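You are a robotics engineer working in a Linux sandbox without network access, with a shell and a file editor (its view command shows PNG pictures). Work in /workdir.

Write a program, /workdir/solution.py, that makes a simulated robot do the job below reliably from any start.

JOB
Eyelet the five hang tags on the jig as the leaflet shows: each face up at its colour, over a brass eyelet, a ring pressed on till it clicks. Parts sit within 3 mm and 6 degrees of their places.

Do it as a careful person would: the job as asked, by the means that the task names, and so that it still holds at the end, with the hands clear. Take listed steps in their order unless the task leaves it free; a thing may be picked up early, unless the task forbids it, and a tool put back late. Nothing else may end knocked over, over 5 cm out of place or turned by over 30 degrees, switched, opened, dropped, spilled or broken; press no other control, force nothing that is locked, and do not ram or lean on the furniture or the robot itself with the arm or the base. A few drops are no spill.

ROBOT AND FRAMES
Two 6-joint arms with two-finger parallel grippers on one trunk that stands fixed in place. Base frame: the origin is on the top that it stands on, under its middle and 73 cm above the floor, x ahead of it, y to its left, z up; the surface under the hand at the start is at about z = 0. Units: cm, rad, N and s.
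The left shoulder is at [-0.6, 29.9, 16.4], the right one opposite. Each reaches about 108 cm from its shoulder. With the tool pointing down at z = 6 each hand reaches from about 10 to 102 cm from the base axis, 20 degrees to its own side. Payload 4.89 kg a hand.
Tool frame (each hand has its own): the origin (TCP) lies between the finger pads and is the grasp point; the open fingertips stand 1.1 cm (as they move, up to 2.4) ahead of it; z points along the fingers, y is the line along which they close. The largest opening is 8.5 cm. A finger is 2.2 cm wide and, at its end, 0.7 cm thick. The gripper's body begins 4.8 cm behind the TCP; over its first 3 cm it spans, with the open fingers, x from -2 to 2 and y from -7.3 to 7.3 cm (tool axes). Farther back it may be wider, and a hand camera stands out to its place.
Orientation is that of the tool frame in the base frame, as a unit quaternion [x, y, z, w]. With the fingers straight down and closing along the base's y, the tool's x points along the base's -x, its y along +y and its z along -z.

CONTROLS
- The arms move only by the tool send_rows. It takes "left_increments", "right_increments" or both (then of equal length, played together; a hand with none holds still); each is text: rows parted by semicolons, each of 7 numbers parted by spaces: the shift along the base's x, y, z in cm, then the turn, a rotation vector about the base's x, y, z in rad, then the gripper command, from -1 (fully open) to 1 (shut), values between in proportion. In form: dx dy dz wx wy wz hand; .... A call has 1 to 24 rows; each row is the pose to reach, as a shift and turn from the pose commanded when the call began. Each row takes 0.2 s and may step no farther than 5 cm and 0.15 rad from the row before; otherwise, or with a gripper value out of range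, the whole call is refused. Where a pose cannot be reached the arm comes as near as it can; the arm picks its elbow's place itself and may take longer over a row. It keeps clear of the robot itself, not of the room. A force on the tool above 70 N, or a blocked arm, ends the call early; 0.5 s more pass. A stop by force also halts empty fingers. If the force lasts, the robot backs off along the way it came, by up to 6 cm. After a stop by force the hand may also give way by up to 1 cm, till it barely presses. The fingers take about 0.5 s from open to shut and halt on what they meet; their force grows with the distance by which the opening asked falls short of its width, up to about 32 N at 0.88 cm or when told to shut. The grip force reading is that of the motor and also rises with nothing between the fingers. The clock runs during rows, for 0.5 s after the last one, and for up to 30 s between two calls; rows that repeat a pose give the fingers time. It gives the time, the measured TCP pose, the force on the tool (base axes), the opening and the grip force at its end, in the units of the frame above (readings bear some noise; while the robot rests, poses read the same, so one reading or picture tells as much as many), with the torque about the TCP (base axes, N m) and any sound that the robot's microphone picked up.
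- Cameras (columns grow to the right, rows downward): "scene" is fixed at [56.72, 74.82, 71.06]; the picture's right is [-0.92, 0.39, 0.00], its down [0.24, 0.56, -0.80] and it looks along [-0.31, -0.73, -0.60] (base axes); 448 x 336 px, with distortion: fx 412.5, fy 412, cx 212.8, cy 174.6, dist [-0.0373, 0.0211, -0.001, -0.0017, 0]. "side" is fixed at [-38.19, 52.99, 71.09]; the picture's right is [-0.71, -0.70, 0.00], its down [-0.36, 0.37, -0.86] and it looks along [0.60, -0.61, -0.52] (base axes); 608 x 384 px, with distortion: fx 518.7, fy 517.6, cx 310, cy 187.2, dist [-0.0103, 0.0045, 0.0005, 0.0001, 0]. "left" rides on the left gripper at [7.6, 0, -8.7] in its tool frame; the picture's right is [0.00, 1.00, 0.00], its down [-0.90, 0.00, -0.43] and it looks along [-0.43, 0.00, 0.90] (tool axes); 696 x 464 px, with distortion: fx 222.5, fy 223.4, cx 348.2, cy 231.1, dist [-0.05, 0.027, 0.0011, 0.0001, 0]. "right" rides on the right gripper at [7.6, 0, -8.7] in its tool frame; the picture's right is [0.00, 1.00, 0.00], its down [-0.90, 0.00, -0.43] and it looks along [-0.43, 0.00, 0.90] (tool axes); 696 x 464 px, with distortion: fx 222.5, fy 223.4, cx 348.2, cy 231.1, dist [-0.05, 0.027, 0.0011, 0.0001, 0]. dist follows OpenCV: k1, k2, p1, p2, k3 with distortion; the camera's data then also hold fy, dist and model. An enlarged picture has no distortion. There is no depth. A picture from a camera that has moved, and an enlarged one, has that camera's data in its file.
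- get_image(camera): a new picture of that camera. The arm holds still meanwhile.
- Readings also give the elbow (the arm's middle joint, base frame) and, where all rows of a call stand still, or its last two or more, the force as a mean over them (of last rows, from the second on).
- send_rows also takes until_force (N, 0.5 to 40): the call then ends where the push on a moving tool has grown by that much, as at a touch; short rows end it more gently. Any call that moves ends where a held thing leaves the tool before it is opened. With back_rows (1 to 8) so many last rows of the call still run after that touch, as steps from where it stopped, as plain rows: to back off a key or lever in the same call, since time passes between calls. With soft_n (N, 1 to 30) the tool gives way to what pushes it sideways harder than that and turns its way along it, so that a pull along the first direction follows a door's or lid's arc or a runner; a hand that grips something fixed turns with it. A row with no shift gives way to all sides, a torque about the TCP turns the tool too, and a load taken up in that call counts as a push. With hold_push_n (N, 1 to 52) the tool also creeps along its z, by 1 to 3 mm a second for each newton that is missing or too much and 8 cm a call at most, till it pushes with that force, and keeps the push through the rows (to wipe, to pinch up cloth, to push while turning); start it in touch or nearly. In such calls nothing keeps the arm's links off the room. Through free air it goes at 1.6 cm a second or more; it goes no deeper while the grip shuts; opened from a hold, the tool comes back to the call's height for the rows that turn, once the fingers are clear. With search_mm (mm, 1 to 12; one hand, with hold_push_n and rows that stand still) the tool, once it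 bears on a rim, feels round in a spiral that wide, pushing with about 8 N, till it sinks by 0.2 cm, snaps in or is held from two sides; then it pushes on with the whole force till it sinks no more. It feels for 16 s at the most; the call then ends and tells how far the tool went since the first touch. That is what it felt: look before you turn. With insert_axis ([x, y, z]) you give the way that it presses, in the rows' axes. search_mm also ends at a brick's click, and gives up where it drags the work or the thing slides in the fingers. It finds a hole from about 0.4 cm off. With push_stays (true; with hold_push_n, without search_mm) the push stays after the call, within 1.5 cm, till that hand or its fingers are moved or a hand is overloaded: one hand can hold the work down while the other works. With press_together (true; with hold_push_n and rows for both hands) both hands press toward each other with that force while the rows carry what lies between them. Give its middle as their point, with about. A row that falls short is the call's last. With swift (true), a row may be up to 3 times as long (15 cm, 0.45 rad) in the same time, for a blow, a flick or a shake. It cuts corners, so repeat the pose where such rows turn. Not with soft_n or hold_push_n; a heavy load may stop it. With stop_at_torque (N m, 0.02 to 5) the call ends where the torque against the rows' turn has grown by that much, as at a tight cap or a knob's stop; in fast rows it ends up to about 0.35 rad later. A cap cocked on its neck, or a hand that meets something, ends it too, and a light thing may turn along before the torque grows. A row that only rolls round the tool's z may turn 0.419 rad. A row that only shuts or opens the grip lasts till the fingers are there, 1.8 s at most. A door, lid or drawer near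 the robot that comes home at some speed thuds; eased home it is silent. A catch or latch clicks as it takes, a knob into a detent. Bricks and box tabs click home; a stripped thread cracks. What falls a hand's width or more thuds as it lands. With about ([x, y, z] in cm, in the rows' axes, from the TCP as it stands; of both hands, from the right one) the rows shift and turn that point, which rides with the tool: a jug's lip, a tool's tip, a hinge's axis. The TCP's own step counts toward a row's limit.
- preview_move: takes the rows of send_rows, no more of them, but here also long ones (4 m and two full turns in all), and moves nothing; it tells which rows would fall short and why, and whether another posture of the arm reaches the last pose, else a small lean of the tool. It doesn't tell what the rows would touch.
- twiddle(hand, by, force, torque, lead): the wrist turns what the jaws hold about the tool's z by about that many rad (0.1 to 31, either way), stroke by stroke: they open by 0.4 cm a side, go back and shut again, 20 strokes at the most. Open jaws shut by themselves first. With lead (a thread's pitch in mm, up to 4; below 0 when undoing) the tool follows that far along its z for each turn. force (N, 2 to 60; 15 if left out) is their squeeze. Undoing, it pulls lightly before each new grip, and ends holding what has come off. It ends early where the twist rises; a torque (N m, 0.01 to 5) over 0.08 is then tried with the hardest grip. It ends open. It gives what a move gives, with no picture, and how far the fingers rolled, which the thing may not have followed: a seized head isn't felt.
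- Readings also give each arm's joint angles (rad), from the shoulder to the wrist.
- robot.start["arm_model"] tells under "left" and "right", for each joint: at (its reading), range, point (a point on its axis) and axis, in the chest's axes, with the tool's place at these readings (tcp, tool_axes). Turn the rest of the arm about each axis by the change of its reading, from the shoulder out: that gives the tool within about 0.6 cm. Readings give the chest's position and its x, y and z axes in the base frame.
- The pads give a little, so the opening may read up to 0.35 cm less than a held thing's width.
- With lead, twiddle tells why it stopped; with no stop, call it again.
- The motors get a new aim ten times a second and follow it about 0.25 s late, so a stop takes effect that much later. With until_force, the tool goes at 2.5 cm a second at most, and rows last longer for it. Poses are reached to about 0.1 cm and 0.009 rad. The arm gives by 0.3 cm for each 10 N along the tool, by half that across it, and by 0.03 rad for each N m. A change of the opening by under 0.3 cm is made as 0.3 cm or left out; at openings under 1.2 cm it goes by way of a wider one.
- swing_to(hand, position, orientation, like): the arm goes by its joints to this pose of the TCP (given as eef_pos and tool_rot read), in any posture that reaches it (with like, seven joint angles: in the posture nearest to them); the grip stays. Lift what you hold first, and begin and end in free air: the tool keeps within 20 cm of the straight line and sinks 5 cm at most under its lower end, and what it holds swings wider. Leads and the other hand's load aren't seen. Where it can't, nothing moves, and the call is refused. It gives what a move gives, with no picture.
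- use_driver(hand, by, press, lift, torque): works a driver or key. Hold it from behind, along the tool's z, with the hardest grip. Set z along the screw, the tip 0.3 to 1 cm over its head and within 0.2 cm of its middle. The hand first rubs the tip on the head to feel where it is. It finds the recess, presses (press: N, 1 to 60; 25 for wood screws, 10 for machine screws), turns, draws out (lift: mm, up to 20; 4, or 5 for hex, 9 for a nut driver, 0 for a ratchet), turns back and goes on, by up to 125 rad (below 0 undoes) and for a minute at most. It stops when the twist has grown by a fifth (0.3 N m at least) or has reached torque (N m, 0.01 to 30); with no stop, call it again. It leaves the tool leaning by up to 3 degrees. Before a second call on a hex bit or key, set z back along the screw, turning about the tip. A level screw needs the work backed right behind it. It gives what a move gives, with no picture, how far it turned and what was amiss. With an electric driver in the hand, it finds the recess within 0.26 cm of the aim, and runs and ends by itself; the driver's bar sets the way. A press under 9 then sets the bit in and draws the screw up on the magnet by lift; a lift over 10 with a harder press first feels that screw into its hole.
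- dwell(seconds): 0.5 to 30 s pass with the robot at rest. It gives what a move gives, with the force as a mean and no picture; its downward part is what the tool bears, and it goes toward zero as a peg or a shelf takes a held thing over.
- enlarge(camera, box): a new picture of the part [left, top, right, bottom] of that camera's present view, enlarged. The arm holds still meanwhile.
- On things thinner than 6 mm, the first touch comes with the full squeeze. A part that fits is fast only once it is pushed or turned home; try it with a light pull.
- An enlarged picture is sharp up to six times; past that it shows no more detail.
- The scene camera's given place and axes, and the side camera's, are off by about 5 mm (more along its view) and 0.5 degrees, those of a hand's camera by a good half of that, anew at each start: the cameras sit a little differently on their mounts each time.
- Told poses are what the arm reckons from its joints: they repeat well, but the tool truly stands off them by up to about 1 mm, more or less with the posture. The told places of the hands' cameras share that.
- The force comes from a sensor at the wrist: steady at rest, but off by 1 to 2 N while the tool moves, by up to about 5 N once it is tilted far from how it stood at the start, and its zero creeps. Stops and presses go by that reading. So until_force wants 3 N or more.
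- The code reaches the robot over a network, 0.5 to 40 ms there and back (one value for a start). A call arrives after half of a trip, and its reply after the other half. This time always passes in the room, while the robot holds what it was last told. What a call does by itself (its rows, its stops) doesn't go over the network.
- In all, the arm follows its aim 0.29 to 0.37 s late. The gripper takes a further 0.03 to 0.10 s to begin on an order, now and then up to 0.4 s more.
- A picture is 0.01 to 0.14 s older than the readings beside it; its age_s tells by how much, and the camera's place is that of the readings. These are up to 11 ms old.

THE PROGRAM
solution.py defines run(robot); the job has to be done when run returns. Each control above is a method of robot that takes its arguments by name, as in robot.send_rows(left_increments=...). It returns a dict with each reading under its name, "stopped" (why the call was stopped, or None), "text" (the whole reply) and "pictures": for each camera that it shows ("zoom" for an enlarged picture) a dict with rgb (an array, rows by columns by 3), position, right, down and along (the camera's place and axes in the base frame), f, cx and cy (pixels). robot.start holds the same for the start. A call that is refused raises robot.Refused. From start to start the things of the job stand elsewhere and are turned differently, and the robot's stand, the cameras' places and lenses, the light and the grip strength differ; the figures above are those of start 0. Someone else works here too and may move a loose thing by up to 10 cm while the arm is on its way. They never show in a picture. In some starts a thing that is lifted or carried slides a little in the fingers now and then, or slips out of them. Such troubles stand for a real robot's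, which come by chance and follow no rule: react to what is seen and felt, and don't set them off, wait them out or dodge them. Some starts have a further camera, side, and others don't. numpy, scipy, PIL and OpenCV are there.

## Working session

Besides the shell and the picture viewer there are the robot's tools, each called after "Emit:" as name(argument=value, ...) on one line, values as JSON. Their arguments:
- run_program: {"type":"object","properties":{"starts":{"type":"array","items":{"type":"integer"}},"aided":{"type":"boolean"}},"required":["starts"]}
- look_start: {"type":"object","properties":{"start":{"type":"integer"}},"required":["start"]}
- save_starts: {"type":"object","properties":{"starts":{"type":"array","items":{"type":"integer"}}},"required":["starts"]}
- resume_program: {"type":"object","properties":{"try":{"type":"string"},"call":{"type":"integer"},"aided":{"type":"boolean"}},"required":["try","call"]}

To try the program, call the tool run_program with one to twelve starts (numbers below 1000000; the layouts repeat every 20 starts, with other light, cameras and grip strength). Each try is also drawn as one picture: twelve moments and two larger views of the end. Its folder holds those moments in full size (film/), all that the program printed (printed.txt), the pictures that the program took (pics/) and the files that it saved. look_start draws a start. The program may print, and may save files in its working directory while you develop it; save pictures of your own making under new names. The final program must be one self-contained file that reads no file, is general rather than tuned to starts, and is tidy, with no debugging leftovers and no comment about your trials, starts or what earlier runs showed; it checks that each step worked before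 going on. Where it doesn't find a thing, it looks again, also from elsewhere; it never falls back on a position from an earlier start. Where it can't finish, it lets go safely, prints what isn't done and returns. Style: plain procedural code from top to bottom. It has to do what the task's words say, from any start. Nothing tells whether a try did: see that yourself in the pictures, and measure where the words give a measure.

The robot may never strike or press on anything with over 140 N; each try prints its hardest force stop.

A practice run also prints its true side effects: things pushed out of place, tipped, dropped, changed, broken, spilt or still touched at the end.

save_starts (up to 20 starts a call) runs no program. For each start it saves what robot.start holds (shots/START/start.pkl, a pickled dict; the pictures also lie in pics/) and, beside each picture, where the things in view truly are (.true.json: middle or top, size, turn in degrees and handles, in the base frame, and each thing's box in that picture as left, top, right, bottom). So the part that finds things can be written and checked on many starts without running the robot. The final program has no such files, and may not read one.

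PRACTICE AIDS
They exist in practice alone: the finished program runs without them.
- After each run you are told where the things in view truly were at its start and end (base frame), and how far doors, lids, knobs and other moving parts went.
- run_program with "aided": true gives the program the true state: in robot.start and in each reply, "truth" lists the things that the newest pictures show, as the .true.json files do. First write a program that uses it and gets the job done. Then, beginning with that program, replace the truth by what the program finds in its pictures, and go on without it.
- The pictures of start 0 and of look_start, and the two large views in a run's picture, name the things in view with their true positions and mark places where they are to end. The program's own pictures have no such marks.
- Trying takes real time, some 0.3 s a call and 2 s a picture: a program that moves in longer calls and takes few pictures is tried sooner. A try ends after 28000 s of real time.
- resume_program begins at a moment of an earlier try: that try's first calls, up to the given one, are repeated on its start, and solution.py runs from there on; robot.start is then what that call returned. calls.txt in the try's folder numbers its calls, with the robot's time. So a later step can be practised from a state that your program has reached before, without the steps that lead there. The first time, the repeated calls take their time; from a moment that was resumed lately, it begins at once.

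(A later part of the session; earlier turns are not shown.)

Emit:
run_program(starts=[206,209,215])

```text
start 206: the program ran to its end; ended at 1286 s after 898 calls; force stops 0; side effects: none; picture: runs/024_start206/film.png
truly, at the start (base frame, cm): eyelet jig middle [24.6, -1.0, 2.3], turned -90.0 degrees; brass eyelet middle [15.4, -22.5, 1.1], turned 86.0 degrees; red hang tag middle [23.8, 28.2, 1.6], turned -87.0 degrees; brass eyelet middle [3.7, -22.2, 0.6], turned 167.0 degrees; yellow hang tag middle [36.8, 21.0, 1.6], turned -92.0 degrees; brass eyelet middle [16.3, -34.6, 1.2], turned 119.0 degrees; green hang tag middle [23.8, 35.4, 1.6], turned -88.0 degrees; brass eyelet middle [26.3, -22.5, 1.2], turned -90.0 degrees; blue hang tag middle [23.8, 21.0, 1.6], turned -93.0 degrees; brass eyelet middle [26.3, -28.0, 1.2], turned -90.0 degrees; white hang tag middle [36.8, 28.2, 1.6], turned -89.0 degrees; black snap ring middle [32.3, -22.5, 1.1], turned -90.0 degrees; black snap ring middle [31.4, -28.8, 1.1], turned -73.0 degrees; black snap ring middle [31.8, -37.6, 1.1], turned -10.0 degrees; black snap ring middle [40.4, -20.5, 1.1], turned -123.0 degrees; black snap ring middle [38.1, -31.6, 1.1], turned 170.0 degrees
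truly, at the end (base frame, cm): eyelet jig middle [24.6, -1.0, 2.3], turned -90.0 degrees; brass eyelet middle [28.4, 11.8, 3.6], turned 65.0 degrees; red hang tag middle [25.0, 11.8, 3.3], turned -90.0 degrees; brass eyelet middle [28.4, -1.0, 3.6], turned 145.0 degrees; yellow hang tag middle [25.0, 5.4, 3.3], turned -90.0 degrees; brass eyelet middle [28.4, 5.4, 3.6], turned 142.0 degrees; green hang tag middle [25.0, -1.0, 3.3], turned -90.0 degrees; brass eyelet middle [28.4, -7.4, 3.6], turned -68.0 degrees; blue hang tag middle [25.0, -7.4, 3.3], turned -90.0 degrees; brass eyelet middle [28.4, -13.8, 3.6], turned -23.0 degrees; white hang tag middle [25.0, -13.9, 3.3], turned -90.0 degrees; black snap ring middle [32.3, -22.5, 1.1], turned -90.0 degrees; black snap ring middle [31.4, -28.8, 1.1], turned -73.0 degrees; black snap ring middle [31.8, -37.6, 1.1], turned -10.0 degrees; black snap ring middle [40.4, -20.5, 1.1], turned -123.0 degrees; black snap ring middle [38.1, -31.6, 1.1], turned 170.0 degrees
Not done at station 1: ring not laid, ring not pressed home
Not done at station 2: ring not laid, ring not pressed home
Not done at station 3: ring not laid, ring not pressed home
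Not done at station 4: ring not laid, ring not pressed home
Not done at station 5: ring not laid, ring not pressed home

start 209: the program ran to its end; ended at 1492 s after 1141 calls; force stops 1, the hardest at 82 N; side effects: none; picture: runs/024_start209/film.png
truly, at the start (base frame, cm): eyelet jig middle [27.3, -11.0, 2.1], turned -26.0 degrees; brass eyelet middle [25.7, -34.1, 1.2], turned -93.0 degrees; red hang tag middle [28.8, 18.2, 1.6], turned -87.0 degrees; brass eyelet middle [21.4, -38.5, 1.2], turned -98.0 degrees; yellow hang tag middle [41.8, 11.0, 1.6], turned -92.0 degrees; brass eyelet middle [22.7, -56.8, 0.6], turned -57.0 degrees; green hang tag middle [28.8, 25.4, 1.6], turned -88.0 degrees; brass eyelet middle [31.3, -32.5, 1.2], turned -90.0 degrees; blue hang tag middle [28.8, 11.0, 1.6], turned -93.0 degrees; brass eyelet middle [32.2, -41.1, 1.2], turned 65.0 degrees; white hang tag middle [41.8, 18.2, 1.6], turned -89.0 degrees; black snap ring middle [37.3, -32.5, 1.1], turned -90.0 degrees; black snap ring middle [37.3, -38.0, 1.1], turned -90.0 degrees; black snap ring middle [35.1, -46.6, 1.1], turned 89.0 degrees; black snap ring middle [41.5, -29.4, 1.1], turned -146.0 degrees; black snap ring middle [43.7, -36.8, 1.1], turned -163.0 degrees
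truly, at the end (base frame, cm): eyelet jig middle [27.3, -11.0, 2.1], turned -26.0 degrees; brass eyelet middle [34.7, -10.3, 3.6], turned -49.0 degrees; red hang tag middle [16.0, -5.0, 3.0], turned -27.0 degrees; brass eyelet middle [17.5, -1.9, 3.4], turned -35.0 degrees; yellow hang tag middle [21.8, -7.8, 3.1], turned -26.0 degrees; brass eyelet middle [29.0, -7.5, 3.5], turned 52.0 degrees; green hang tag middle [21.7, 31.3, 0.4], turned -71.0 degrees; brass eyelet middle [40.5, -13.1, 3.6], turned -71.0 degrees; blue hang tag middle [33.3, -13.4, 3.2], turned -26.0 degrees; brass eyelet middle [23.2, -4.7, 3.4], turned 119.0 degrees; white hang tag middle [39.0, -16.2, 3.3], turned -26.0 degrees; black snap ring middle [37.3, -32.5, 1.1], turned -90.0 degrees; black snap ring middle [37.3, -38.0, 1.1], turned -90.0 degrees; black snap ring middle [35.1, -46.6, 1.1], turned 89.0 degrees; black snap ring middle [41.5, -29.4, 1.1], turned -146.0 degrees; black snap ring middle [43.7, -36.8, 1.1], turned -163.0 degrees
Not done at station 1: ring not laid, ring not pressed home
Not done at station 2: ring not laid, ring not pressed home
Not done at station 3: tag not laid, ring not laid, ring not pressed home
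Not done at station 4: ring not laid, ring not pressed home
Not done at station 5: ring not laid, ring not pressed home

start 215: the program ran to its end; ended at 606 s after 460 calls; force stops 0; side effects: none; picture: runs/024_start215/film.png
truly, at the start (base frame, cm): eyelet jig middle [24.6, -6.0, 2.3], turned -90.0 degrees; brass eyelet middle [20.8, -27.5, 1.2], turned -90.0 degrees; red hang tag middle [23.8, 23.2, 1.6], turned -87.0 degrees; brass eyelet middle [20.8, -33.0, 1.2], turned -90.0 degrees; yellow hang tag middle [36.8, 16.0, 1.6], turned -92.0 degrees; brass eyelet middle [16.6, -37.6, 1.2], turned -19.0 degrees; green hang tag middle [23.8, 30.4, 1.6], turned -88.0 degrees; brass eyelet middle [24.8, -25.9, 1.2], turned 26.0 degrees; blue hang tag middle [23.8, 16.0, 1.6], turned -93.0 degrees; brass eyelet middle [26.3, -33.0, 1.2], turned -90.0 degrees; white hang tag middle [36.8, 23.2, 1.6], turned -89.0 degrees; black snap ring middle [32.3, -27.5, 1.1], turned -90.0 degrees; black snap ring middle [32.3, -33.0, 1.1], turned -90.0 degrees; black snap ring middle [29.4, -45.6, 1.1], turned 135.0 degrees; black snap ring middle [36.4, -29.3, 1.1], turned 83.0 degrees; black snap ring middle [40.9, -34.0, 1.1], turned 41.0 degrees
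truly, at the end (base frame, cm): eyelet jig middle [24.6, -6.0, 2.3], turned -90.0 degrees; brass eyelet middle [28.4, -12.4, 3.6], turned -68.0 degrees; red hang tag middle [25.0, 6.7, 3.3], turned -90.0 degrees; brass eyelet middle [28.4, -6.1, 3.6], turned -45.0 degrees; yellow hang tag middle [24.6, 0.3, 3.8], turned -91.0 degrees; brass eyelet middle [28.4, 6.8, 3.6], turned 3.0 degrees; green hang tag middle [25.0, -6.0, 3.3], turned -90.0 degrees; brass eyelet middle [28.5, -18.8, 3.6], turned 2.0 degrees; blue hang tag middle [25.0, -12.4, 3.3], turned -90.0 degrees; brass eyelet middle [28.4, 0.4, 3.6], turned -46.0 degrees; white hang tag middle [25.0, -18.8, 3.3], turned -90.0 degrees; black snap ring middle [32.3, -27.5, 1.1], turned -90.0 degrees; black snap ring middle [32.3, -33.0, 1.1], turned -90.0 degrees; black snap ring middle [29.4, -45.6, 1.1], turned 135.0 degrees; black snap ring middle [36.4, -29.3, 1.1], turned 83.0 degrees; black snap ring middle [40.9, -34.0, 1.1], turned 41.0 degrees
Not done at station 1: ring not laid, ring not pressed home
Not done at station 2: ring not laid, ring not pressed home
Not done at station 3: ring not laid, ring not pressed home
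Not done at station 4: ring not laid, ring not pressed home
Not done at station 5: ring not laid, ring not pressed home
```

```bash
cd /workdir; for s in 206 209 215; do echo; echo == $s; python3 dev/story.py 024_start$s tag | sed -E 's/(\[look v[0-9]+\] ){2,}/[looks..] /g; s/v[0-9]+=\.[0-6][0-9](\([^)]*\))? //g; s/(\[look[^]]*\] ){2,}/[looks..] /g' | cut -c1-1500; done; grep -m1 -B6 -A1 "passed its limit" runs/024_start209/log.txt | cut -c1-220
```

```text
== 206

0 tag: v057=.92(27.2 28.4 1.54 t0.00) sink0.00 take:T@c209 DROP[26.7 20.4 1.7] [look v058] v059=.82(28.8 17.6 1.63 t0.02) SHIFTED3 [looks..] v076=.93(28.8 17.7 1.69 t0.00) sink0.00 take:T@c288 DROP[21.3 17.8 1.7] [look v077] v078=.85(24.4 16.3 2.18 t0.12) v079=.88(27.1 21.0 1.52 t0.03) v080=.91(24.4 16.3 2.12 t0.08) sink0.27 take:T@c305 lay:T@c315 
1 tag: v084=.97(40.2 20.8 1.51 t0.00) sink0.00 take:T@c324 DROP[35.2 24.3 1.7] [look v085] v086=.86(38.4 23.3 1.61 t0.01) v087=.96(38.4 23.3 1.59 t0.04) sink0.27 take:F@c341 [look v088] v089=.95(38.8 24.7 1.23 t0.24) SHIFTED4 [look v090] v091=.97(40.4 29.1 1.60 t0.01) v092=.94(38.8 24.7 1.15 t0.25) sink0.31 take:T@c359 DROP[39.6 23.  1.7] [look v093] v094=.96(42.9 22.2 1.23 t0.30) v095=.97(42.9 22.3 1.22 t0.30) sink0.68 take:T@c375 lay:T@c386 
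2 tag: v100=.92(27.2 35.5 1.52 t0.01) sink0.00 take:T@c395 DROP[34.9 31.4 1.8] [look v101] v102=.92(37.9 33.1 1.03 t0.19) v103=.92(38.0 33.1 0.98 t0.20) sink0.27 take:T@c411 DROP[38.9 29.6 1.8] [look v104] v105=.87(42.1 29.0 1.67 t0.01) SHIFTED4 [look v106] v107=.88(40.4 29.1 1.44 t0.04) [look v110] v111=.86(40.3 29.1 0.93 t0.13) v112=.93(42.1 29.0 1.70 t0.01) sink0.00 take:F@c439 [look v113] v114=.90(42.7 31.5 1.14 t0.27) SHIFTED4 [looks..] v120=.82(40.3 30.0 0.31 t0.71) 
3 tag: v121=.95(27.1 21.0 1.53 t0.00) sink0.00 take:T@c467 DROP[34.2 30.  1.5] [look v122] v123=.80(36.5 27.7 1.88 t0.18) SHIFTED4 [look v124] v125=.88(23.0 14.3 1.78 t0.04) [looks..] v170=.95(36.4 27.6 2.39 t0.21) sink0.27 SLIP@c571 take:F@c573 [look v171] v172=.82(36.9 28.5 1.66 t0.19) v173=.71(23.4 13.5 2.82 t0.55) SHIFTED2 [look v174] v175=.87(22.6 14.0 1.70 t0.42) v177=.73(42.8 32.2 1.10 t0.21) [looks..] take:F@c672 [look v222] v223=.83(36.9 28.4 1.65 t0.18) [looks..] v228=.77(28.5 12.9 0.98 t0.26) v229=.75(36.7 28.5 2.16 t0.21) sink0.27 take:F@c694 [look v230] v231=.83(36.9 28.4 1.64 t0.18) SHIFTED4 [look v232] v233=.83(24.0 12.8 0.72 t0.53) PUSH_CLEAR [look v234] v235=.82(35.2 30.8 1.08 t0.10) SHIFTED4 SHIFTED2 [look v236] v237=.87(22.6 14.1 1.74 t0.42) v238=.81(42.6 33.1 0.86 t0.03) [look v239] v240=.76(22.6 14.0 1.83 t0.41) PUSH_CLEAR [look v241] v242=.86(37.9 33.9 0.85 t0.09) v243=.93(37.9 33.9 0.96 t0.07) sink0.27 take:T@c746 lay:T@c757 
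4 tag: PUSH_CLEAR [looks..] v271=.76(39.9 31.3 -0.22 t0.89) 
2 tag: [look v272] v273=.87(42.6 33.0 0.82 t0.01) v274=.74(22.5 13.7 1.79 t0.33) v275=.92(42.6 33.0 0.80 t0.00) sink0.48 take:T@c830 lay:T@c841 
4 tag: PUSH_CLEAR [looks..] v285=.79(40.3 32.1 0.55 t0.03) v286=.93(40.1 32.1 0.61 t0.00) sink0.68 take:T@c869 DROP[35.9 24.4 1.7] [look v287] v288=.89(39.1 23.1 1.52 t0.02) v289=.97(39.1 23.2 1.53 t0.01) sink0.24 take:T@c885 lay:T@c895

== 209

0 tag: v055=.92(32.2 18.4 1.52 t0.01) sink0.00 take:T@c195 DROP[40. 11.9 1.7] [look v056] v057=.87(41.9 9.1 1.73 t0.02) v058=.89(41.9 9.1 1.68 t0.01) sink0.27 take:T@c211 DROP[30.9 16.7 1.7] [look v059] v060=.92(34.4 17.0 1.37 t0.32) v061=.91(34.4 17.1 1.32 t0.32) sink0.80 take:T@c227 lay:T@c238 
1 tag: v066=.95(44.9 10.7 1.58 t0.01) sink0.00 take:T@c247 DROP[39.6 20.7 1.7] [look v067] v068=.79(41.7 18.4 1.83 t0.19) SHIFTED3 [look v069] v070=.76(32.1 10.1 1.44 t0.04) v071=.87(41.7 18.3 2.11 t0.19) sink0.27 take:T@c268 DROP[28.3 21.5 1.7] [look v072] v073=.92(31.8 21.3 1.62 t0.03) v074=.95(31.8 21.3 1.63 t0.04) sink0.27 SLIP@c284 take:T@c284 lay:F@c284 [look v075] v076=.94(31.1 21.9 1.28 t0.29) v077=.92(31.1 21.8 1.25 t0.29) sink0.59 take:F@c298 [look v078] v079=.96(31.2 22.4 1.30 t0.29) SHIFTED2 [look v080] v081=.85(32.2 26.1 1.64 t0.02) v082=.95(31.1 22.5 1.27 t0.30) sink0.59 take:F@c317 [look v083] v084=.97(31.2 22.4 1.24 t0.26) v085=.95(31.2 22.4 1.21 t0.27) sink0.47 SLIP@c329 take:F@c331 [look v086] v087=.97(31.2 22.9 1.26 t0.28) SHIFTED2 [look v088] v089=.92(32.4 27.1 1.60 t0.02) PUSH_CLEAR [look v090] v091=.96(31.2 22.5 1.22 t0.25) SHIFTED2 [look v092] v093=.86(32.3 29.2 0.53 t0.27) v094=.94(31.1 22.6 1.16 t0.25) sink0.60 take:T@c367 lay:T@c378 
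2 tag: v099=.87(32.3 29.2 0.53 t0.26) sink0.64 take:F@c386 [look v100] v101=.85(32.3 29.2 0.51 t0.30) v102=.86(32.3 29.2 0.53 t0.26) sink0.68 take:F@c398 [look v103] v104=.84(32.3 29.3 0.50 t0.30) v105=.87(32.3 29.2 0.52 t0.26) sink0.68 take:F@c410 [look v106] v107=.84(32.3 29.3 0.52 t0.30) PUSH_CLEAR [look v108] v109=.82(27.8 30.3 0.23 t0.22) v110=.87(27.8 30.2 0.37 t0.19) sink0.64 take:F@c434 [look v111] v112=.80(27.8 30.3 0.32 t0.22) v113=.85(27.8 30.2 0.35 t0.19) sink0.64 take:F@c450 [look v114] v115=.88(27.8 30.2 0.38 t0.18) v116=.88(27.9 30.2 0.37 t0.19) sink0.88 take:F@c464 [look v117] v118=.78(27.8 29.9 0.36 t0.23) PUSH_CLEAR [look v119] v120=.89(26.8 30.0 0.42 t0.19) PUSH_CLEAR [look v121] v122=.89(25.8 30.1 0.41 t0.19) v123=.80(25.7 30.0 0.46 t0.20) sink0.64 take:F@c511 [look v124] v125=.77(25.8 30.1 0.31 t0.23) v126=.87(25.8 30.1 0.38 t0.20) sink0.64 take:F@c530 [look v127] v128=.77(25.8 30.1 0.30 t0.23) PUSH_CLEAR v129=.79(25.7 30.0 0.45 t0.20) sink0.60 take:F@c563 [look v130] v131=.76(25.8 30.1 0.31 t0.23) v132=.79(25.7 30.0 0.47 t0.20) sink0.60 take:F@c589 
3 tag: v133=.94(32.1 10.2 1.54 t0.01) sink0.00 take:T@c601 DROP[44.8 18.  1.7] [look v134] v135=.82(48.2 17.3 1.67 t0.02) [looks..] v140=.89(25.8 30.1 0.29 t0.21) v141=.93(48.2 17.3 1.73 t0.01) sink0.00 take:T@c629 lay:T@c640 
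4 tag: v146=.95(45.2 18.3 1.59 t0.01) sink0.00 take:T@c649 DROP[24.7 29.5 0.5] [look v147] v148=.91(26.3 26.6 1.49 t0.18) v149=.95(26.3 26.6 1.58 t0.17) sink0.00 take:T@c665 lay:T@c677 
2 tag: [look v154] v155=.89(25.8 30.1 0.30 t0.21) v156=.87(25.8 30.1 0.37 t0.20) sink0.64 take:F@c693 [look v157] v158=.77(25.8 30.1 0.30 t0.23) PUSH_CLEAR v159=.79(25.7 30.0 0.46 t0.20) sink0.60 take:F@c726 [look v160] v161=.77(25.8 30.1 0.31 t0.23) v162=.89(25.8 30.1 0.40 t0.19) sink0.80 take:F@c747 [look v163] v164=.75(25.7 30.7 0.28 t0.21) v165=.90(25.7 30.7 0.36 t0.17) sink0.80 take:F@c761 [look v166] v167=.81(25.7 30.9 0.28 t0.21) PUSH_CLEAR v168=.90(25.7 30.9 0.35 t0.17) sink0.80 take:F@c779 [look v169] v170=.82(25.5 31.3 0.27 t0.21) v171=.90(25.5 31.2 0.34 t0.16) sink0.80 take:F@c793 [look v172] v173=.82(25.4 31.6 0.27 t0.21) v174=.88(25.4 31.5 0.34 t0.17) sink0.64 take:F@c809 [look v175] v176=.83(25.4 31.6 0.27 t0.21) PUSH_CLEAR v177=.88(25.4 31.5 0.32 t0.17) sink0.64 take:F@c831 [look v178] v179=.83(25.4 31.6 0.25 t0.20) v180=.88(25.4 31.5 0.34 t0.17) sink0.64 take:F@c847 [look v181] v182=.82(25.4 31.6 0.28 t0.20) v183=.87(25.4 31.5 0.36 t0.17) sink0.64 take:F@c863 [look v184] v185=.82(25.4 31.6 0.26 t0.21) PUSH_CLEAR 
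2 tag: [look v186] v187=.87(25.4 31.5 0.27 t0.19) v188=.89(25.3 31.5 0.33 t0.16) sink0.76 take:F@c902 [look v189] v190=.83(25.2 31.9 0.33 t0.16) v191=.89(25.1 31.9 0.31 t0.16) sink0.76 take:F@c922 [look v192] v193=.84(24.9 32.5 0.24 t0.19) v194=.88(24.9 32.4 0.30 t0.15) sink0.64 take:F@c944 [look v195] v196=.82(25.0 32.5 0.24 t0.19) PUSH_CLEAR v197=.88(24.9 32.4 0.28 t0.15) sink0.64 take:F@c972 [look v198] v199=.83(24.9 32.5 0.23 t0.19) v200=.88(24.9 32.4 0.30 t0.15) sink0.64 take:F@c994 [look v201] v202=.83(24.9 32.5 0.21 t0.19) v203=.88(24.9 32.4 0.30 t0.15) sink0.64 take:F@c1016 [look v204] v205=.83(24.9 32.5 0.21 t0.19) PUSH_CLEAR v206=.88(24.9 32.3 0.29 t0.15) sink0.64 take:F@c1044 [look v207] v208=.82(24.9 32.5 0.22 t0.19) v209=.88(24.9 32.4 0.31 t0.15) sink0.64 take:F@c1066 [look v210] v211=.83(24.9 32.5 0.23 t0.19) v212=.88(24.9 32.4 0.29 t0.15) sink0.64 take:F@c1088 [look v213] v214=.83(25.0 32.5 0.25 t0.19) PUSH_CLEAR v215=.88(24.9 32.4 0.28 t0.15) sink0.64 take:F@c1116 [look v216] v217=.83(25.0 32.5 0.20 t0.19) v218=.88(24.9 32.4 0.30 t0.15) sink0.64 take:F@c1138

== 215

0 tag: v057=.96(27.2 23.3 1.50 t0.00) sink0.00 take:T@c201 DROP[20.4 23.  1.7] [look v058] v059=.86(23.3 21.2 1.46 t0.03) v060=.92(23.2 21.2 1.52 t0.01) sink0.00 take:T@c217 DROP[21.7 20.8 1.7] [look v061] v062=.85(24.5 18.8 1.62 t0.06) v063=.93(24.5 18.8 1.69 t0.03) sink0.00 take:T@c233 lay:T@c243 
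1 tag: v067=.98(40.2 15.8 1.52 t0.00) sink0.00 take:T@c252 DROP[33.6 22.4 1.7] [look v068] v069=.90(36.3 20.2 1.59 t0.02) v070=.96(36.2 20.2 1.68 t0.00) sink0.27 take:F@c269 [look v071] v072=.90(36.2 20.1 1.58 t0.02) v073=.96(36.1 20.1 1.71 t0.00) sink0.27 take:T@c282 DROP[22.1 16.1 1.7] [look v074] v075=.91(25.3 15.4 1.67 t0.02) v076=.93(25.3 15.4 1.67 t0.00) sink0.27 SLIP@c297 take:F@c299 [look v077] v078=.87(25.5 15.8 1.71 t0.03) SHIFTED3 [look v079] v080=.78(27.3 16.1 1.25 t0.22) v081=.93(25.5 15.8 1.70 t0.00) sink0.27 take:T@c317 grip!thread!0.402 seated!lay:T@c328 
2 tag: v086=.89(27.2 30.5 1.51 t0.00) sink0.00 take:T@c337 DROP[22.6 13.1 1.4] [look v087] v088=.77(25.2 10.8 2.09 t0.09) SHIFTED3 [look v089] v090=.97(27.4 15.8 1.59 t0.02) v091=.94(25.1 10.8 2.16 t0.07) sink0.27 take:T@c358 DROP[35.3 25.3 1.7] [look v092] v093=.90(38.1 23.7 2.00 t0.23) v094=.95(38.2 23.7 2.10 t0.23) sink0.00 take:T@c374 lay:T@c385 
3 tag: v099=.96(27.4 15.9 1.50 t0.00) sink0.00 take:T@c394 DROP[37.7 24.4 1.7] [look v100] v101=.94(41.1 23.5 1.68 t0.00) v102=.97(41.1 23.5 1.68 t0.01) sink0.27 take:T@c410 lay:T@c421 
4 tag: v107=.98(40.2 23.4 1.52 t0.00) sink0.00 take:T@c430 DROP[37.2 21.1 1.7] [look v108] v109=.94(40.2 22.6 1.82 t0.14) v110=.93(40.2 22.6 1.82 t0.14) sink0.32 take:T@c446 lay:T@c457
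   c361 t497.7 l n18 [26.3  22.68  8.21] err [0.   0.01 0.06] F [0.2, 0.4, -0.9] w 6.24 0.0   
tag v094 0.948 <[31.15 22.55  1.16] [ 0.249  0.002 -0.002]>
grip plan tag cost 3.22 sink 0.60 part in tool <[-3.84 -0.13  2.02] [ 0.028 -2.97   0.369]>
   c363 t498.9 l n2 [26.62 22.68  5.56] err [-0.01 -0.02 -0.  ] F [0.3, 0.8, -0.3] w 5.24 0.1   
   c364 t500.4 l n3 [26.84 22.68  4.08] err [-0.01 -0.03  0.01] F [0.2, 0.7, -1.1] w 5.24 0.0 {'until_force': 6.0}  
   c365 t503.2 l n12 [27.06 22.68  2.6 ] err [-0.01  0.06  0.22] F [-1.5, 1.3, 1.2] w 5.24 0.4 {'until_force': 4.0} stopped in row 11 (left hand): the force on the tool changed by as much as was asked; the  
   c366 t504.2 l n3 [27.05 22.74  2.82] err [-0.01 -0.01  0.18] F [-5.1, 3.4, 14.8] w 4.08 23.7  stopped in row 2 (left hand): the force on the tool passed its limit at 82 N (the readings {'stops so far': '1, the hardest
   c367 t505.9 l n5 [26.33 22.67  7.6 ] err [ 0.02 -0.02  0.04] F [0.2, 0.1, -1.0] w 4.08 24.4   {'stops so far': '1, the hardest at 82 N'}
```

```bash
cd /workdir; ls dev dev/src runs | head -120; wc -l dev/src/*.py; cat dev/build.sh; grep -n "seated" runs/024_start215/log.txt | head -40
```

```text
dev:
base.py
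build.sh
dbg.py
drop.py
drop2.py
ed.py
exp1.py
exp2.py
exp3.py
exp4.py
exp5.py
geo.py
geo_jig.py
geo_parts.py
lay.py
lay2.py
lib.py
m.png
m2.png
mont.py
rect.py
sc0.png
sc1.png
show.py
src
src_v1
src_v2
story.py
sum.py
t1.py
t2.py
t3.py
t4.py
t5.py
t6.py

dev/src:
00_head.py
10_geometry.py
20_shapes.py
30_vision.py
40_motion.py
50_plan.py
60_find.py
70_steps.py
80_run.py

runs:
002_start0
003_start26
004_start0
005_start7
006_start0
007_start0
007_start21
007_start42
007_start8
008_start0
009_start0
010_start0
011_start0
011_start4
012_start0
012_start1
012_start2
012_start3
012_start4
012_start5
013_start6
013_start7
013_start8
014_start6
015_start7
016_start7
017_start106
017_start107
017_start108
017_start109
017_start110
017_start111
017_start112
018_start108
018_start111
018_start113
018_start114
018_start115
018_start116
018_start117
018_start118
018_start119
019_start113
020_start113
020_start114
021_start200
021_start201
021_start202
021_start203
021_start204
021_start205
022_start206
022_start209
022_start212
023_start206
023_start209
023_start215
024_start206
024_start209
024_start215
   61 dev/src/00_head.py
   82 dev/src/10_geometry.py
  173 dev/src/20_shapes.py
  181 dev/src/30_vision.py
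  119 dev/src/40_motion.py
  293 dev/src/50_plan.py
  338 dev/src/60_find.py
  327 dev/src/70_steps.py
   84 dev/src/80_run.py
 1658 total
#!/bin/bash
# build.sh [extra files]: concatenates the sources (and development extras) into solution.py
cd /workdir; cat dev/src/*.py "$@" > solution.py; python3 -m py_compile solution.py && wc -l solution.py
112:seated eyelet v036 0.829 <[28.46  6.78  3.03] [-0.004 -0.015 -0.004]> [-0.01   0.009  0.036 -0.001 -0.018 -0.   ]
139:seated eyelet v041 0.726 <[28.46  0.41  3.15] [ 0.001 -0.003 -0.005]> [-0.025  0.024  0.103 -0.001 -0.007 -0.   ]
170:seated eyelet v046 0.825 <[28.47 -6.08  3.11] [ 0.007 -0.009 -0.005]> [ 0.018 -0.014  0.054  0.004 -0.023 -0.   ]
197:seated eyelet v051 0.814 <[ 28.49 -12.39   3.04] [ 0.007 -0.012 -0.005]> [ 0.073  0.057  0.013  0.01  -0.026  0.   ]
224:seated eyelet v056 0.729 <[ 28.48 -18.85   3.15] [-0.    -0.001 -0.005]> [ 0.033  0.003  0.104  0.004 -0.011 -0.   ]
286:seated tag v066 0.929 <[28.36  6.76  3.22] [-0.001 -0.003 -0.002]> [-0.067  0.017  0.028  0.001 -0.004  0.002]
384:seated tag v085 0.511 <[28.88  0.25  3.44] [-0.034  0.005 -0.017]> [ 0.443 -0.162  0.263 -0.032  0.005 -0.013]
450:seated tag v098 0.914 <[28.39 -6.06  3.16] [-0.003  0.001 -0.006]> [-0.011 -0.01   0.021  0.001 -0.002 -0.001]
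493:seated tag v106 0.914 <[ 28.41 -12.47   3.18] [ 0.    -0.001  0.001]> [ 0.009 -0.034 -0.021  0.005 -0.007  0.005]
536:seated tag v114 0.850 <[ 28.44 -18.83   3.19] [-0.001 -0.003 -0.004]> [ 0.052 -0.003  0.002  0.001 -0.008 -0.001]
```

```bash
cd /workdir; cat dev/src/00_head.py dev/src/10_geometry.py dev/src/20_shapes.py
```

```text
"""Eyelets five hang tags on the jig: eyelets onto the pins, tags over them, rings pressed on.

Units are cm, rad and N. Everything is found with the two hand cameras, by fitting shapes to edges.
"""
import itertools

import cv2
import numpy as np
from numpy.linalg import inv
from scipy.optimize import linear_sum_assignment
from scipy.spatial.transform import Rotation

UP = np.array([0.0, 0.0, 1.0])

# Sizes of the parts.
FLANGE_R, FLANGE_H = 1.08, 0.2
BARREL_R, SHOULDER_H, LIP_R, BORE_R, EYELET_H = 0.595, 1.09, 0.51, 0.41, 1.2
RING_R, RING_BORE_R, RING_H = 1.08, 0.645, 0.9
TAG_W, TAG_H, TAG_NOSE, TAG_TAIL, TAG_CUT, HOLE_R = 4.2, 0.2, 1.5, 8.3, 0.9, 0.655
MAT_H, STAND_H, STAND_BARS, BAR_HALF = 0.6, 0.9, (-1.65, -7.0), (0.4, 1.4)
LEAFLET_HALF, LEAFLET_H, LEAFLET_SLOPE = 21.0, 27.0, 0.42

# Sizes of the jig, from the middle of its plate's top.
PLATE_HALF, PLATE_H = (16.5, 6.4), 1.6
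STATIONS, STATION_X = range(5), 6.4 * np.arange(-2, 3)
ANVIL_Y, ANVIL_R, ANVIL_H, PIN_R, PIN_TIP_R, PIN_TOP = 3.75, 1.29, 0.8, 0.37, 0.2, 1.7
REST_Y, REST_HALF, REST_H, EAR_X = -3.65, (2.7, 0.59), 0.98, 2.45
PATCH_AT, PATCH_HALF = (-1.2, -5.55), (1.0, 0.73)

# The robot.
HANDS = ("left", "right")
SIDE = {"left": 1, "right": -1}
FULL_OPENING, PAD_HALF = 8.5, 1.1
WRIST_BACK, WRIST_SIDE = 24.2, 13.3  # the wrist's middle: behind the TCP, and beside the arm's plane
WRIST_REACH, ROLL_LIMIT = (24.6, 91.0), 2.98
GIVE, PRESS_LIMIT = 0.03, 54.0  # cm that the arm gives for each N; the hardest press
EDGE_ERROR = 2.0  # px; generous, as neighbouring edge points err together

# The parts in the leaflet's order: the width gripped, the fingertips' height over the part's foot and how much
# higher they may stay, where along it they grip, and how far over the anvil its seat and its peg's top lie.
PARTS = {
    "eyelet": dict(width=2 * BARREL_R, tips=0.42, spare=0.35, grip_x=0.0, seat=0.0, peg=PIN_TOP - ANVIL_H),
    "tag": dict(width=TAG_W, tips=-0.45, spare=0.7, grip_x=-1.0, seat=FLANGE_H, peg=EYELET_H),
    "ring": dict(width=2 * RING_R, tips=0.32, spare=0.35, grip_x=0.0, seat=FLANGE_H + TAG_H, peg=EYELET_H),
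}
HOVER, TRAVEL_Z = 5.0, 9.5
PITCHES = (0.0, 0.15, -0.15, 0.3, -0.3, 0.45, -0.45, 0.6, -0.6, 0.75, 0.9, 1.05)

# Round parts: how they may come to rest (lean, directions tried, handicap), the height of their widest place,
# and circles on them that show their colour.
LEANS = {"eyelet": ((0, 1, 0), (0.45, 8, 0.02), (2.07, 24, 0.06), (1.1, 16, 0.08), (np.pi, 1, 0.2)),
         "ring": ((0, 1, 0), (0.45, 8, 0.02), (np.pi / 2, 24, 0.08), (1.0, 16, 0.08))}
WAIST = {"eyelet": FLANGE_H / 2, "ring": RING_H / 2}
FILLINGS = {"eyelet": ((0.85, FLANGE_H + 0.01), (BARREL_R + 0.01, 0.7), (0.75, -0.01)),
            "ring": ((0.86, RING_H + 0.01), (RING_R + 0.01, 0.45))}
JIG_SPREAD = (1.0, 1.0, 1.0, 0.02, 0.02, 0.1)

# Places (x, y, height, yaw) from which the hands look over the table.
OUTLOOKS = [(36, 28, 22, 0.0), (34, -27, 22, 0.0), (22, -20, 22, -1.4), (32, -38, 22, -1.2), (30, -52, 22, -1.2),
            (22, 20, 22, 1.4), (30, 52, 22, 1.2), (34, -3, 22, 0.0), (22, -3, 22, 2.0), (48, -40, 22, 0.0),
            (48, 40, 22, 0.0), (22, -66, 22, -2.4), (22, 66, 22, 2.4)]


# ---------------------------------------------------------------- poses (4 x 4 matrices)

def frame(position=(0, 0, 0), turn=(0, 0, 0)):
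    pose = np.eye(4)
    pose[:3, :3] = Rotation.from_rotvec(turn).as_matrix()
    pose[:3, 3] = position
    return pose


def carry(pose, points):
    return np.asarray(points, float) @ pose[:3, :3].T + pose[:3, 3]


def shifted(pose, shift):
    return frame(shift) @ pose


def nudged(pose, step):
    """The pose shifted by step[:3] and turned about its own origin by step[3:6], in base axes."""
    return frame(pose[:3, 3] + step[:3], step[3:6]) @ frame(-pose[:3, 3]) @ pose


def change(old, new):
    """The step with which nudged() takes old to new."""
    turn = Rotation.from_matrix(new[:3, :3] @ old[:3, :3].T).as_rotvec()
    return np.r_[new[:3, 3] - old[:3, 3], turn]


def stepped(pose, step):
    """The pose shifted by step[:3] and turned by step[3:6], in its own axes."""
    return pose @ frame(step[:3], step[3:6])


def spun(angle):
    return frame(turn=(0, 0, angle))


def direction(angle):
    return np.array([np.cos(angle), np.sin(angle), 0.0])


def bearing(vector):
    return np.arctan2(vector[1], vector[0])


def around(count):
    return np.arange(count) * 2 * np.pi / count


def wrapped(angle):
    return (angle + np.pi) % (2 * np.pi) - np.pi


def tilt(pose):
    return np.arccos(np.clip(pose[2, 2], -1, 1))


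def lean_to(axis):
    """The shortest turn that takes the upward direction to axis."""
    across = np.cross(UP, axis)
    return across * np.arctan2(np.linalg.norm(across), axis[2]) / (np.linalg.norm(across) + 1e-12)


def turned_like(pose, model):
    """A round thing's pose, spun about its axis to face as the model does."""
    return pose @ spun(bearing(pose[:3, :3].T @ model[:3, 0]))


def apart(a, b):
    """Level distance between two poses."""
    return np.hypot(*(a[:2, 3] - b[:2, 3]))


def tool_pose(position, yaw, pitch=0.0):
    """Fingers down and the camera behind them as seen along yaw; pitch leans the wrist forward."""
    return frame(position, (0, 0, yaw)) @ frame(turn=(0, np.pi + pitch, 0))


def tool_yaw(tool):
    return bearing(tool[:3, 1]) - np.pi / 2


# ---------------------------------------------------------------- shapes of the things
# A shape holds points on its rims (place, outward normal, which way the adjoining flat face looks,
# whether the rim shows even where it is no outline), its round walls, and solids that hide things.

def round_rim(radius, z, face, crease=False, hole=False, at=(0, 0), count=36):
    angle = around(count)
    out = np.c_[np.cos(angle), np.sin(angle), 0 * angle]
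    return np.c_[out * radius + (*at, z), -out if hole else out, np.tile((face, crease), (count, 1))]


def straight_rim(corners, z, face, crease=False, spacing=0.4, inset=0.2):
    """Rim of a polygon whose corners run anticlockwise."""
    rows = []
    for a, b in zip(np.array(corners, float), np.roll(corners, -1, axis=0)):
        length = np.linalg.norm(b - a)
        along = (b - a) / length
        for s in np.linspace(inset, length - inset, max(2, int(length / spacing))):
            rows.append([*(a + s * along), z, along[1], -along[0], 0, face, crease])
    return np.array(rows)


def rectangle(x, y, half_x, half_y):
    return [(x - half_x, y - half_y), (x + half_x, y - half_y), (x + half_x, y + half_y), (x - half_x, y + half_y)]


def block(low, high, bore=-1.0):
    return np.eye(4), np.array(low, float), np.array(high, float), bore, np.inf


def tube(bore, radius, z0, z1, at=(0, 0)):
    return frame((*at, 0)), np.array([-radius, -radius, z0]), np.array([radius, radius, z1]), bore, radius


def solids_at(solids, pose):
    return [(pose @ solid[0], *solid[1:]) for solid in solids]


def eyelet_shape():
    """Origin under the flange, z up the barrel."""
    rims = [round_rim(FLANGE_R, 0, -1, count=48), round_rim(FLANGE_R, FLANGE_H, 1, count=48),
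            round_rim(BARREL_R, FLANGE_H, -1, count=24), round_rim(BARREL_R, SHOULDER_H, 1, True, count=24),
            round_rim(LIP_R, EYELET_H, 1, True, count=24), round_rim(BORE_R, EYELET_H, 1, True, True),
            round_rim(BORE_R, 0, -1, True, True, count=24)]
    solids = [tube(BORE_R, FLANGE_R, 0, FLANGE_H), tube(BORE_R, BARREL_R, 0, SHOULDER_H),
              tube(BORE_R, LIP_R, 0, EYELET_H)]
    return dict(rims=np.vstack(rims), walls=[(BARREL_R, FLANGE_H, SHOULDER_H)], solids=solids, size=1.3, level=0.6)


def ring_shape():
    """Origin in the middle of the lower face."""
    rims = [round_rim(RING_R, 0, -1, True, count=48), round_rim(RING_R, RING_H, 1, True, count=48),
            round_rim(RING_BORE_R, 0, -1, True, True), round_rim(RING_BORE_R, RING_H, 1, True, True)]
    return dict(rims=np.vstack(rims), walls=[(RING_R, 0, RING_H)], solids=[tube(RING_BORE_R, RING_R, 0, RING_H)],
                size=1.3, level=0.45)


def tag_shape():
    """Origin under the hole, x toward the pointed end."""
    half = TAG_W / 2
    outline = [(-TAG_TAIL, -half), (TAG_NOSE - TAG_CUT, -half), (TAG_NOSE, TAG_CUT - half),
               (TAG_NOSE, half - TAG_CUT), (TAG_NOSE - TAG_CUT, half), (-TAG_TAIL, half)]
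    rims = [straight_rim(outline, z, face, spacing=0.25, inset=0.35) for z, face in ((0, -1), (TAG_H, 1))]
    rims += [round_rim(HOLE_R, z, face, hole=True) for z, face in ((0, -1), (TAG_H, 1))]
    solids = [block((-TAG_TAIL, -half, 0), (TAG_NOSE - TAG_CUT, half, TAG_H), HOLE_R),
              block((0, TAG_CUT - half, 0), (TAG_NOSE, half - TAG_CUT, TAG_H), HOLE_R)]
    return dict(rims=np.vstack(rims), walls=[], solids=solids, size=8.7, level=TAG_H)


def anvil_shape():
    """Origin in the middle of its top."""
    pin = PIN_TOP - ANVIL_H
    rims = [round_rim(ANVIL_R, -ANVIL_H, -1, count=60), round_rim(ANVIL_R, 0, 1, True, count=60),
            round_rim(PIN_TIP_R, pin, 1, True, count=16)]
    solids = [tube(-1, ANVIL_R, -ANVIL_H, 0), tube(-1, PIN_R, 0, pin - 0.3), tube(-1, PIN_TIP_R, 0, pin)]
    return dict(rims=np.vstack(rims), walls=[(ANVIL_R, -ANVIL_H, 0)], solids=solids, size=1.5, level=0.0)


def leaflet_shape():
    """Origin in the middle of its foot, x pointing behind it. Only the foot's edge and corners are drawn."""
    rims = straight_rim(rectangle(30, 0, 30, LEAFLET_HALF), 0, 1, True, spacing=0.5)
    return dict(rims=rims[rims[:, 0] < 2], walls=[], solids=[], size=LEAFLET_HALF, level=0.0)


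SHAPES = {"eyelet": eyelet_shape(), "ring": ring_shape(), "tag": tag_shape(), "anvil": anvil_shape(),
          "leaflet": leaflet_shape()}
TAG_HOLE = dict(SHAPES["tag"], rims=SHAPES["tag"]["rims"][-72:])
STAND = [block((x - BAR_HALF[0], -BAR_HALF[1], -STAND_H), (x + BAR_HALF[0], BAR_HALF[1], 0)) for x in STAND_BARS]


def seat(station, kind):
    """Where a part belongs, in the jig's frame."""
    height = ANVIL_H + (PARTS[kind]["seat"] if kind in PARTS else 0)
    return frame((STATION_X[station], ANVIL_Y, height), (0, 0, np.pi / 2))


def jig_shape(laid, outline=True):
    """The jig with the (station, kind) pairs laid on it; the plate's bevelled outline is no exact edge.

    Origin in the middle of the plate's top, x along the row, y from the rests toward the anvils.
    """
    rims = [straight_rim(rectangle(0, 0, *np.subtract(PLATE_HALF, 0.08)), 0, 1, spacing=0.8, inset=0.6)] * outline
    solids = [block((-PLATE_HALF[0], -PLATE_HALF[1], -PLATE_H), (*PLATE_HALF, -0.03))]
    for x in STATION_X:
        rest = rectangle(x, REST_Y, *REST_HALF)
        rims += [round_rim(ANVIL_R, z, face, at=(x, ANVIL_Y), count=24) for z, face in ((0, -1), (ANVIL_H, 1))]
        rims += [straight_rim(rest, 0, -1, inset=0.3), straight_rim(rest, REST_H, 1, inset=0.3),
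                 straight_rim(rectangle(x + PATCH_AT[0], PATCH_AT[1], *PATCH_HALF), 0, 1, True, inset=0.3)]
        solids += [tube(-1, ANVIL_R, 0, ANVIL_H, (x, ANVIL_Y)), tube(-1, PIN_R, 0, PIN_TOP, (x, ANVIL_Y)),
                   block((*rest[0], 0), (*rest[2], REST_H))]
        for ear in (x - EAR_X, x + EAR_X):
            solids.append(block((ear - 0.3, rest[0][1] - 0.1, 0.6), (ear + 0.3, rest[2][1] + 0.1, PIN_TOP)))
    for station, kind in laid:
        pose, own = seat(station, kind), SHAPES[kind]["rims"][::3]
        rims.append(np.c_[carry(pose, own[:, :3]), own[:, 3:6] @ pose[:3, :3].T, own[:, 6:]])
        solids += solids_at(SHAPES[kind]["solids"], pose)
    return dict(rims=np.vstack(rims), walls=[], solids=solids, size=18.0, level=0.3)


def finger_tip(opening):
    """How far the fingertips stand ahead of the TCP: each finger swings on a link."""
    return np.sqrt(5.75 ** 2 - (opening / 2 - 0.55) ** 2) - 3.3


def gripper_solids(opening, margin=0.0):
    """Pads, finger backs and body in the tool frame."""
    tip, gap = finger_tip(opening), opening / 2
    parts = [((-2.0, -7.3, -8.0), (2.0, 7.3, -4.8))]
    for low, high in (((-1.1, gap, tip - 3.8), (1.1, gap + 0.75, tip)),
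                      ((-0.75, gap + 0.7, tip - 3.8), (0.75, gap + 1.4, tip - 0.55)),
                      ((-1.9, min(gap, 1.0), -8.0), (1.9, 7.3, tip - 4.4)),
                      ((-1.4, gap, tip - 5.0), (1.4, gap + 2.2, tip - 3.2))):
        parts += [(low, high), ((low[0], -high[1], low[2]), (high[0], -low[1], high[2]))]
    return [block(np.array(low) - margin, np.array(high) + margin) for low, high in parts]


def hidden(points, eye, solids):
    """Which points a solid hides from the eye."""
    covered = np.zeros(len(points), bool)
    for pose, low, high, bore, radius in solids:
        start = (points - pose[:3, 3]) @ pose[:3, :3]
        ray = (eye - points) @ pose[:3, :3] + 1e-9
        a, b = (low + 0.01 - start) / ray, (high - 0.01 - start) / ray
        first, last = np.maximum(np.minimum(a, b).max(1), 0), np.minimum(np.maximum(a, b).min(1), 1)
        hit = first < last
        if hit.any() and (bore > 0 or np.isfinite(radius)):
            start, ray = start[:, :2], ray[:, :2]
            nearest = np.clip(-(start * ray).sum(1) / (ray * ray).sum(1), first, last)
            near, enter, leave = (np.linalg.norm(start + t[:, None] * ray, axis=1) for t in (nearest, first, last))
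            hit &= (near < radius - 0.01) & (np.maximum(enter, leave) > bore + 0.01)
        covered |= hit
    return covered


def shown_edges(shape, pose, eye, blockers=()):
    """Points and tangents, in the shape's frame, of the edges that the eye sees."""
    own_eye = carry(inv(pose), eye)
    rims = shape["rims"]
    sight = own_eye - rims[:, :3]
    side, flat = (sight * rims[:, 3:6]).sum(1) > 0, sight[:, 2] * rims[:, 6] > 0
    rims = rims[(side ^ flat) | (side & flat & (rims[:, 7] > 0))]
    points, tangents = [rims[:, :3]], [np.cross(UP, rims[:, 3:6])]
    away = np.hypot(*own_eye[:2])
    for radius, z0, z1 in shape["walls"]:
        if away > 3 * radius:
            heights = np.linspace(z0 + 0.12, z1 - 0.12, 2 + int(5 * away / np.linalg.norm(own_eye)))
            for turn in np.array([-1, 1]) * np.arccos(radius / away):
                points.append(radius * direction(bearing(own_eye) + turn) + heights[:, None] * UP)
                tangents.append(np.tile(UP, (len(heights), 1)))
    points, tangents = np.vstack(points), np.vstack(tangents)
    seen = ~hidden(points, own_eye, shape["solids"]) & ~hidden(carry(pose, points), eye, blockers)
    return points[seen], tangents[seen]
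```

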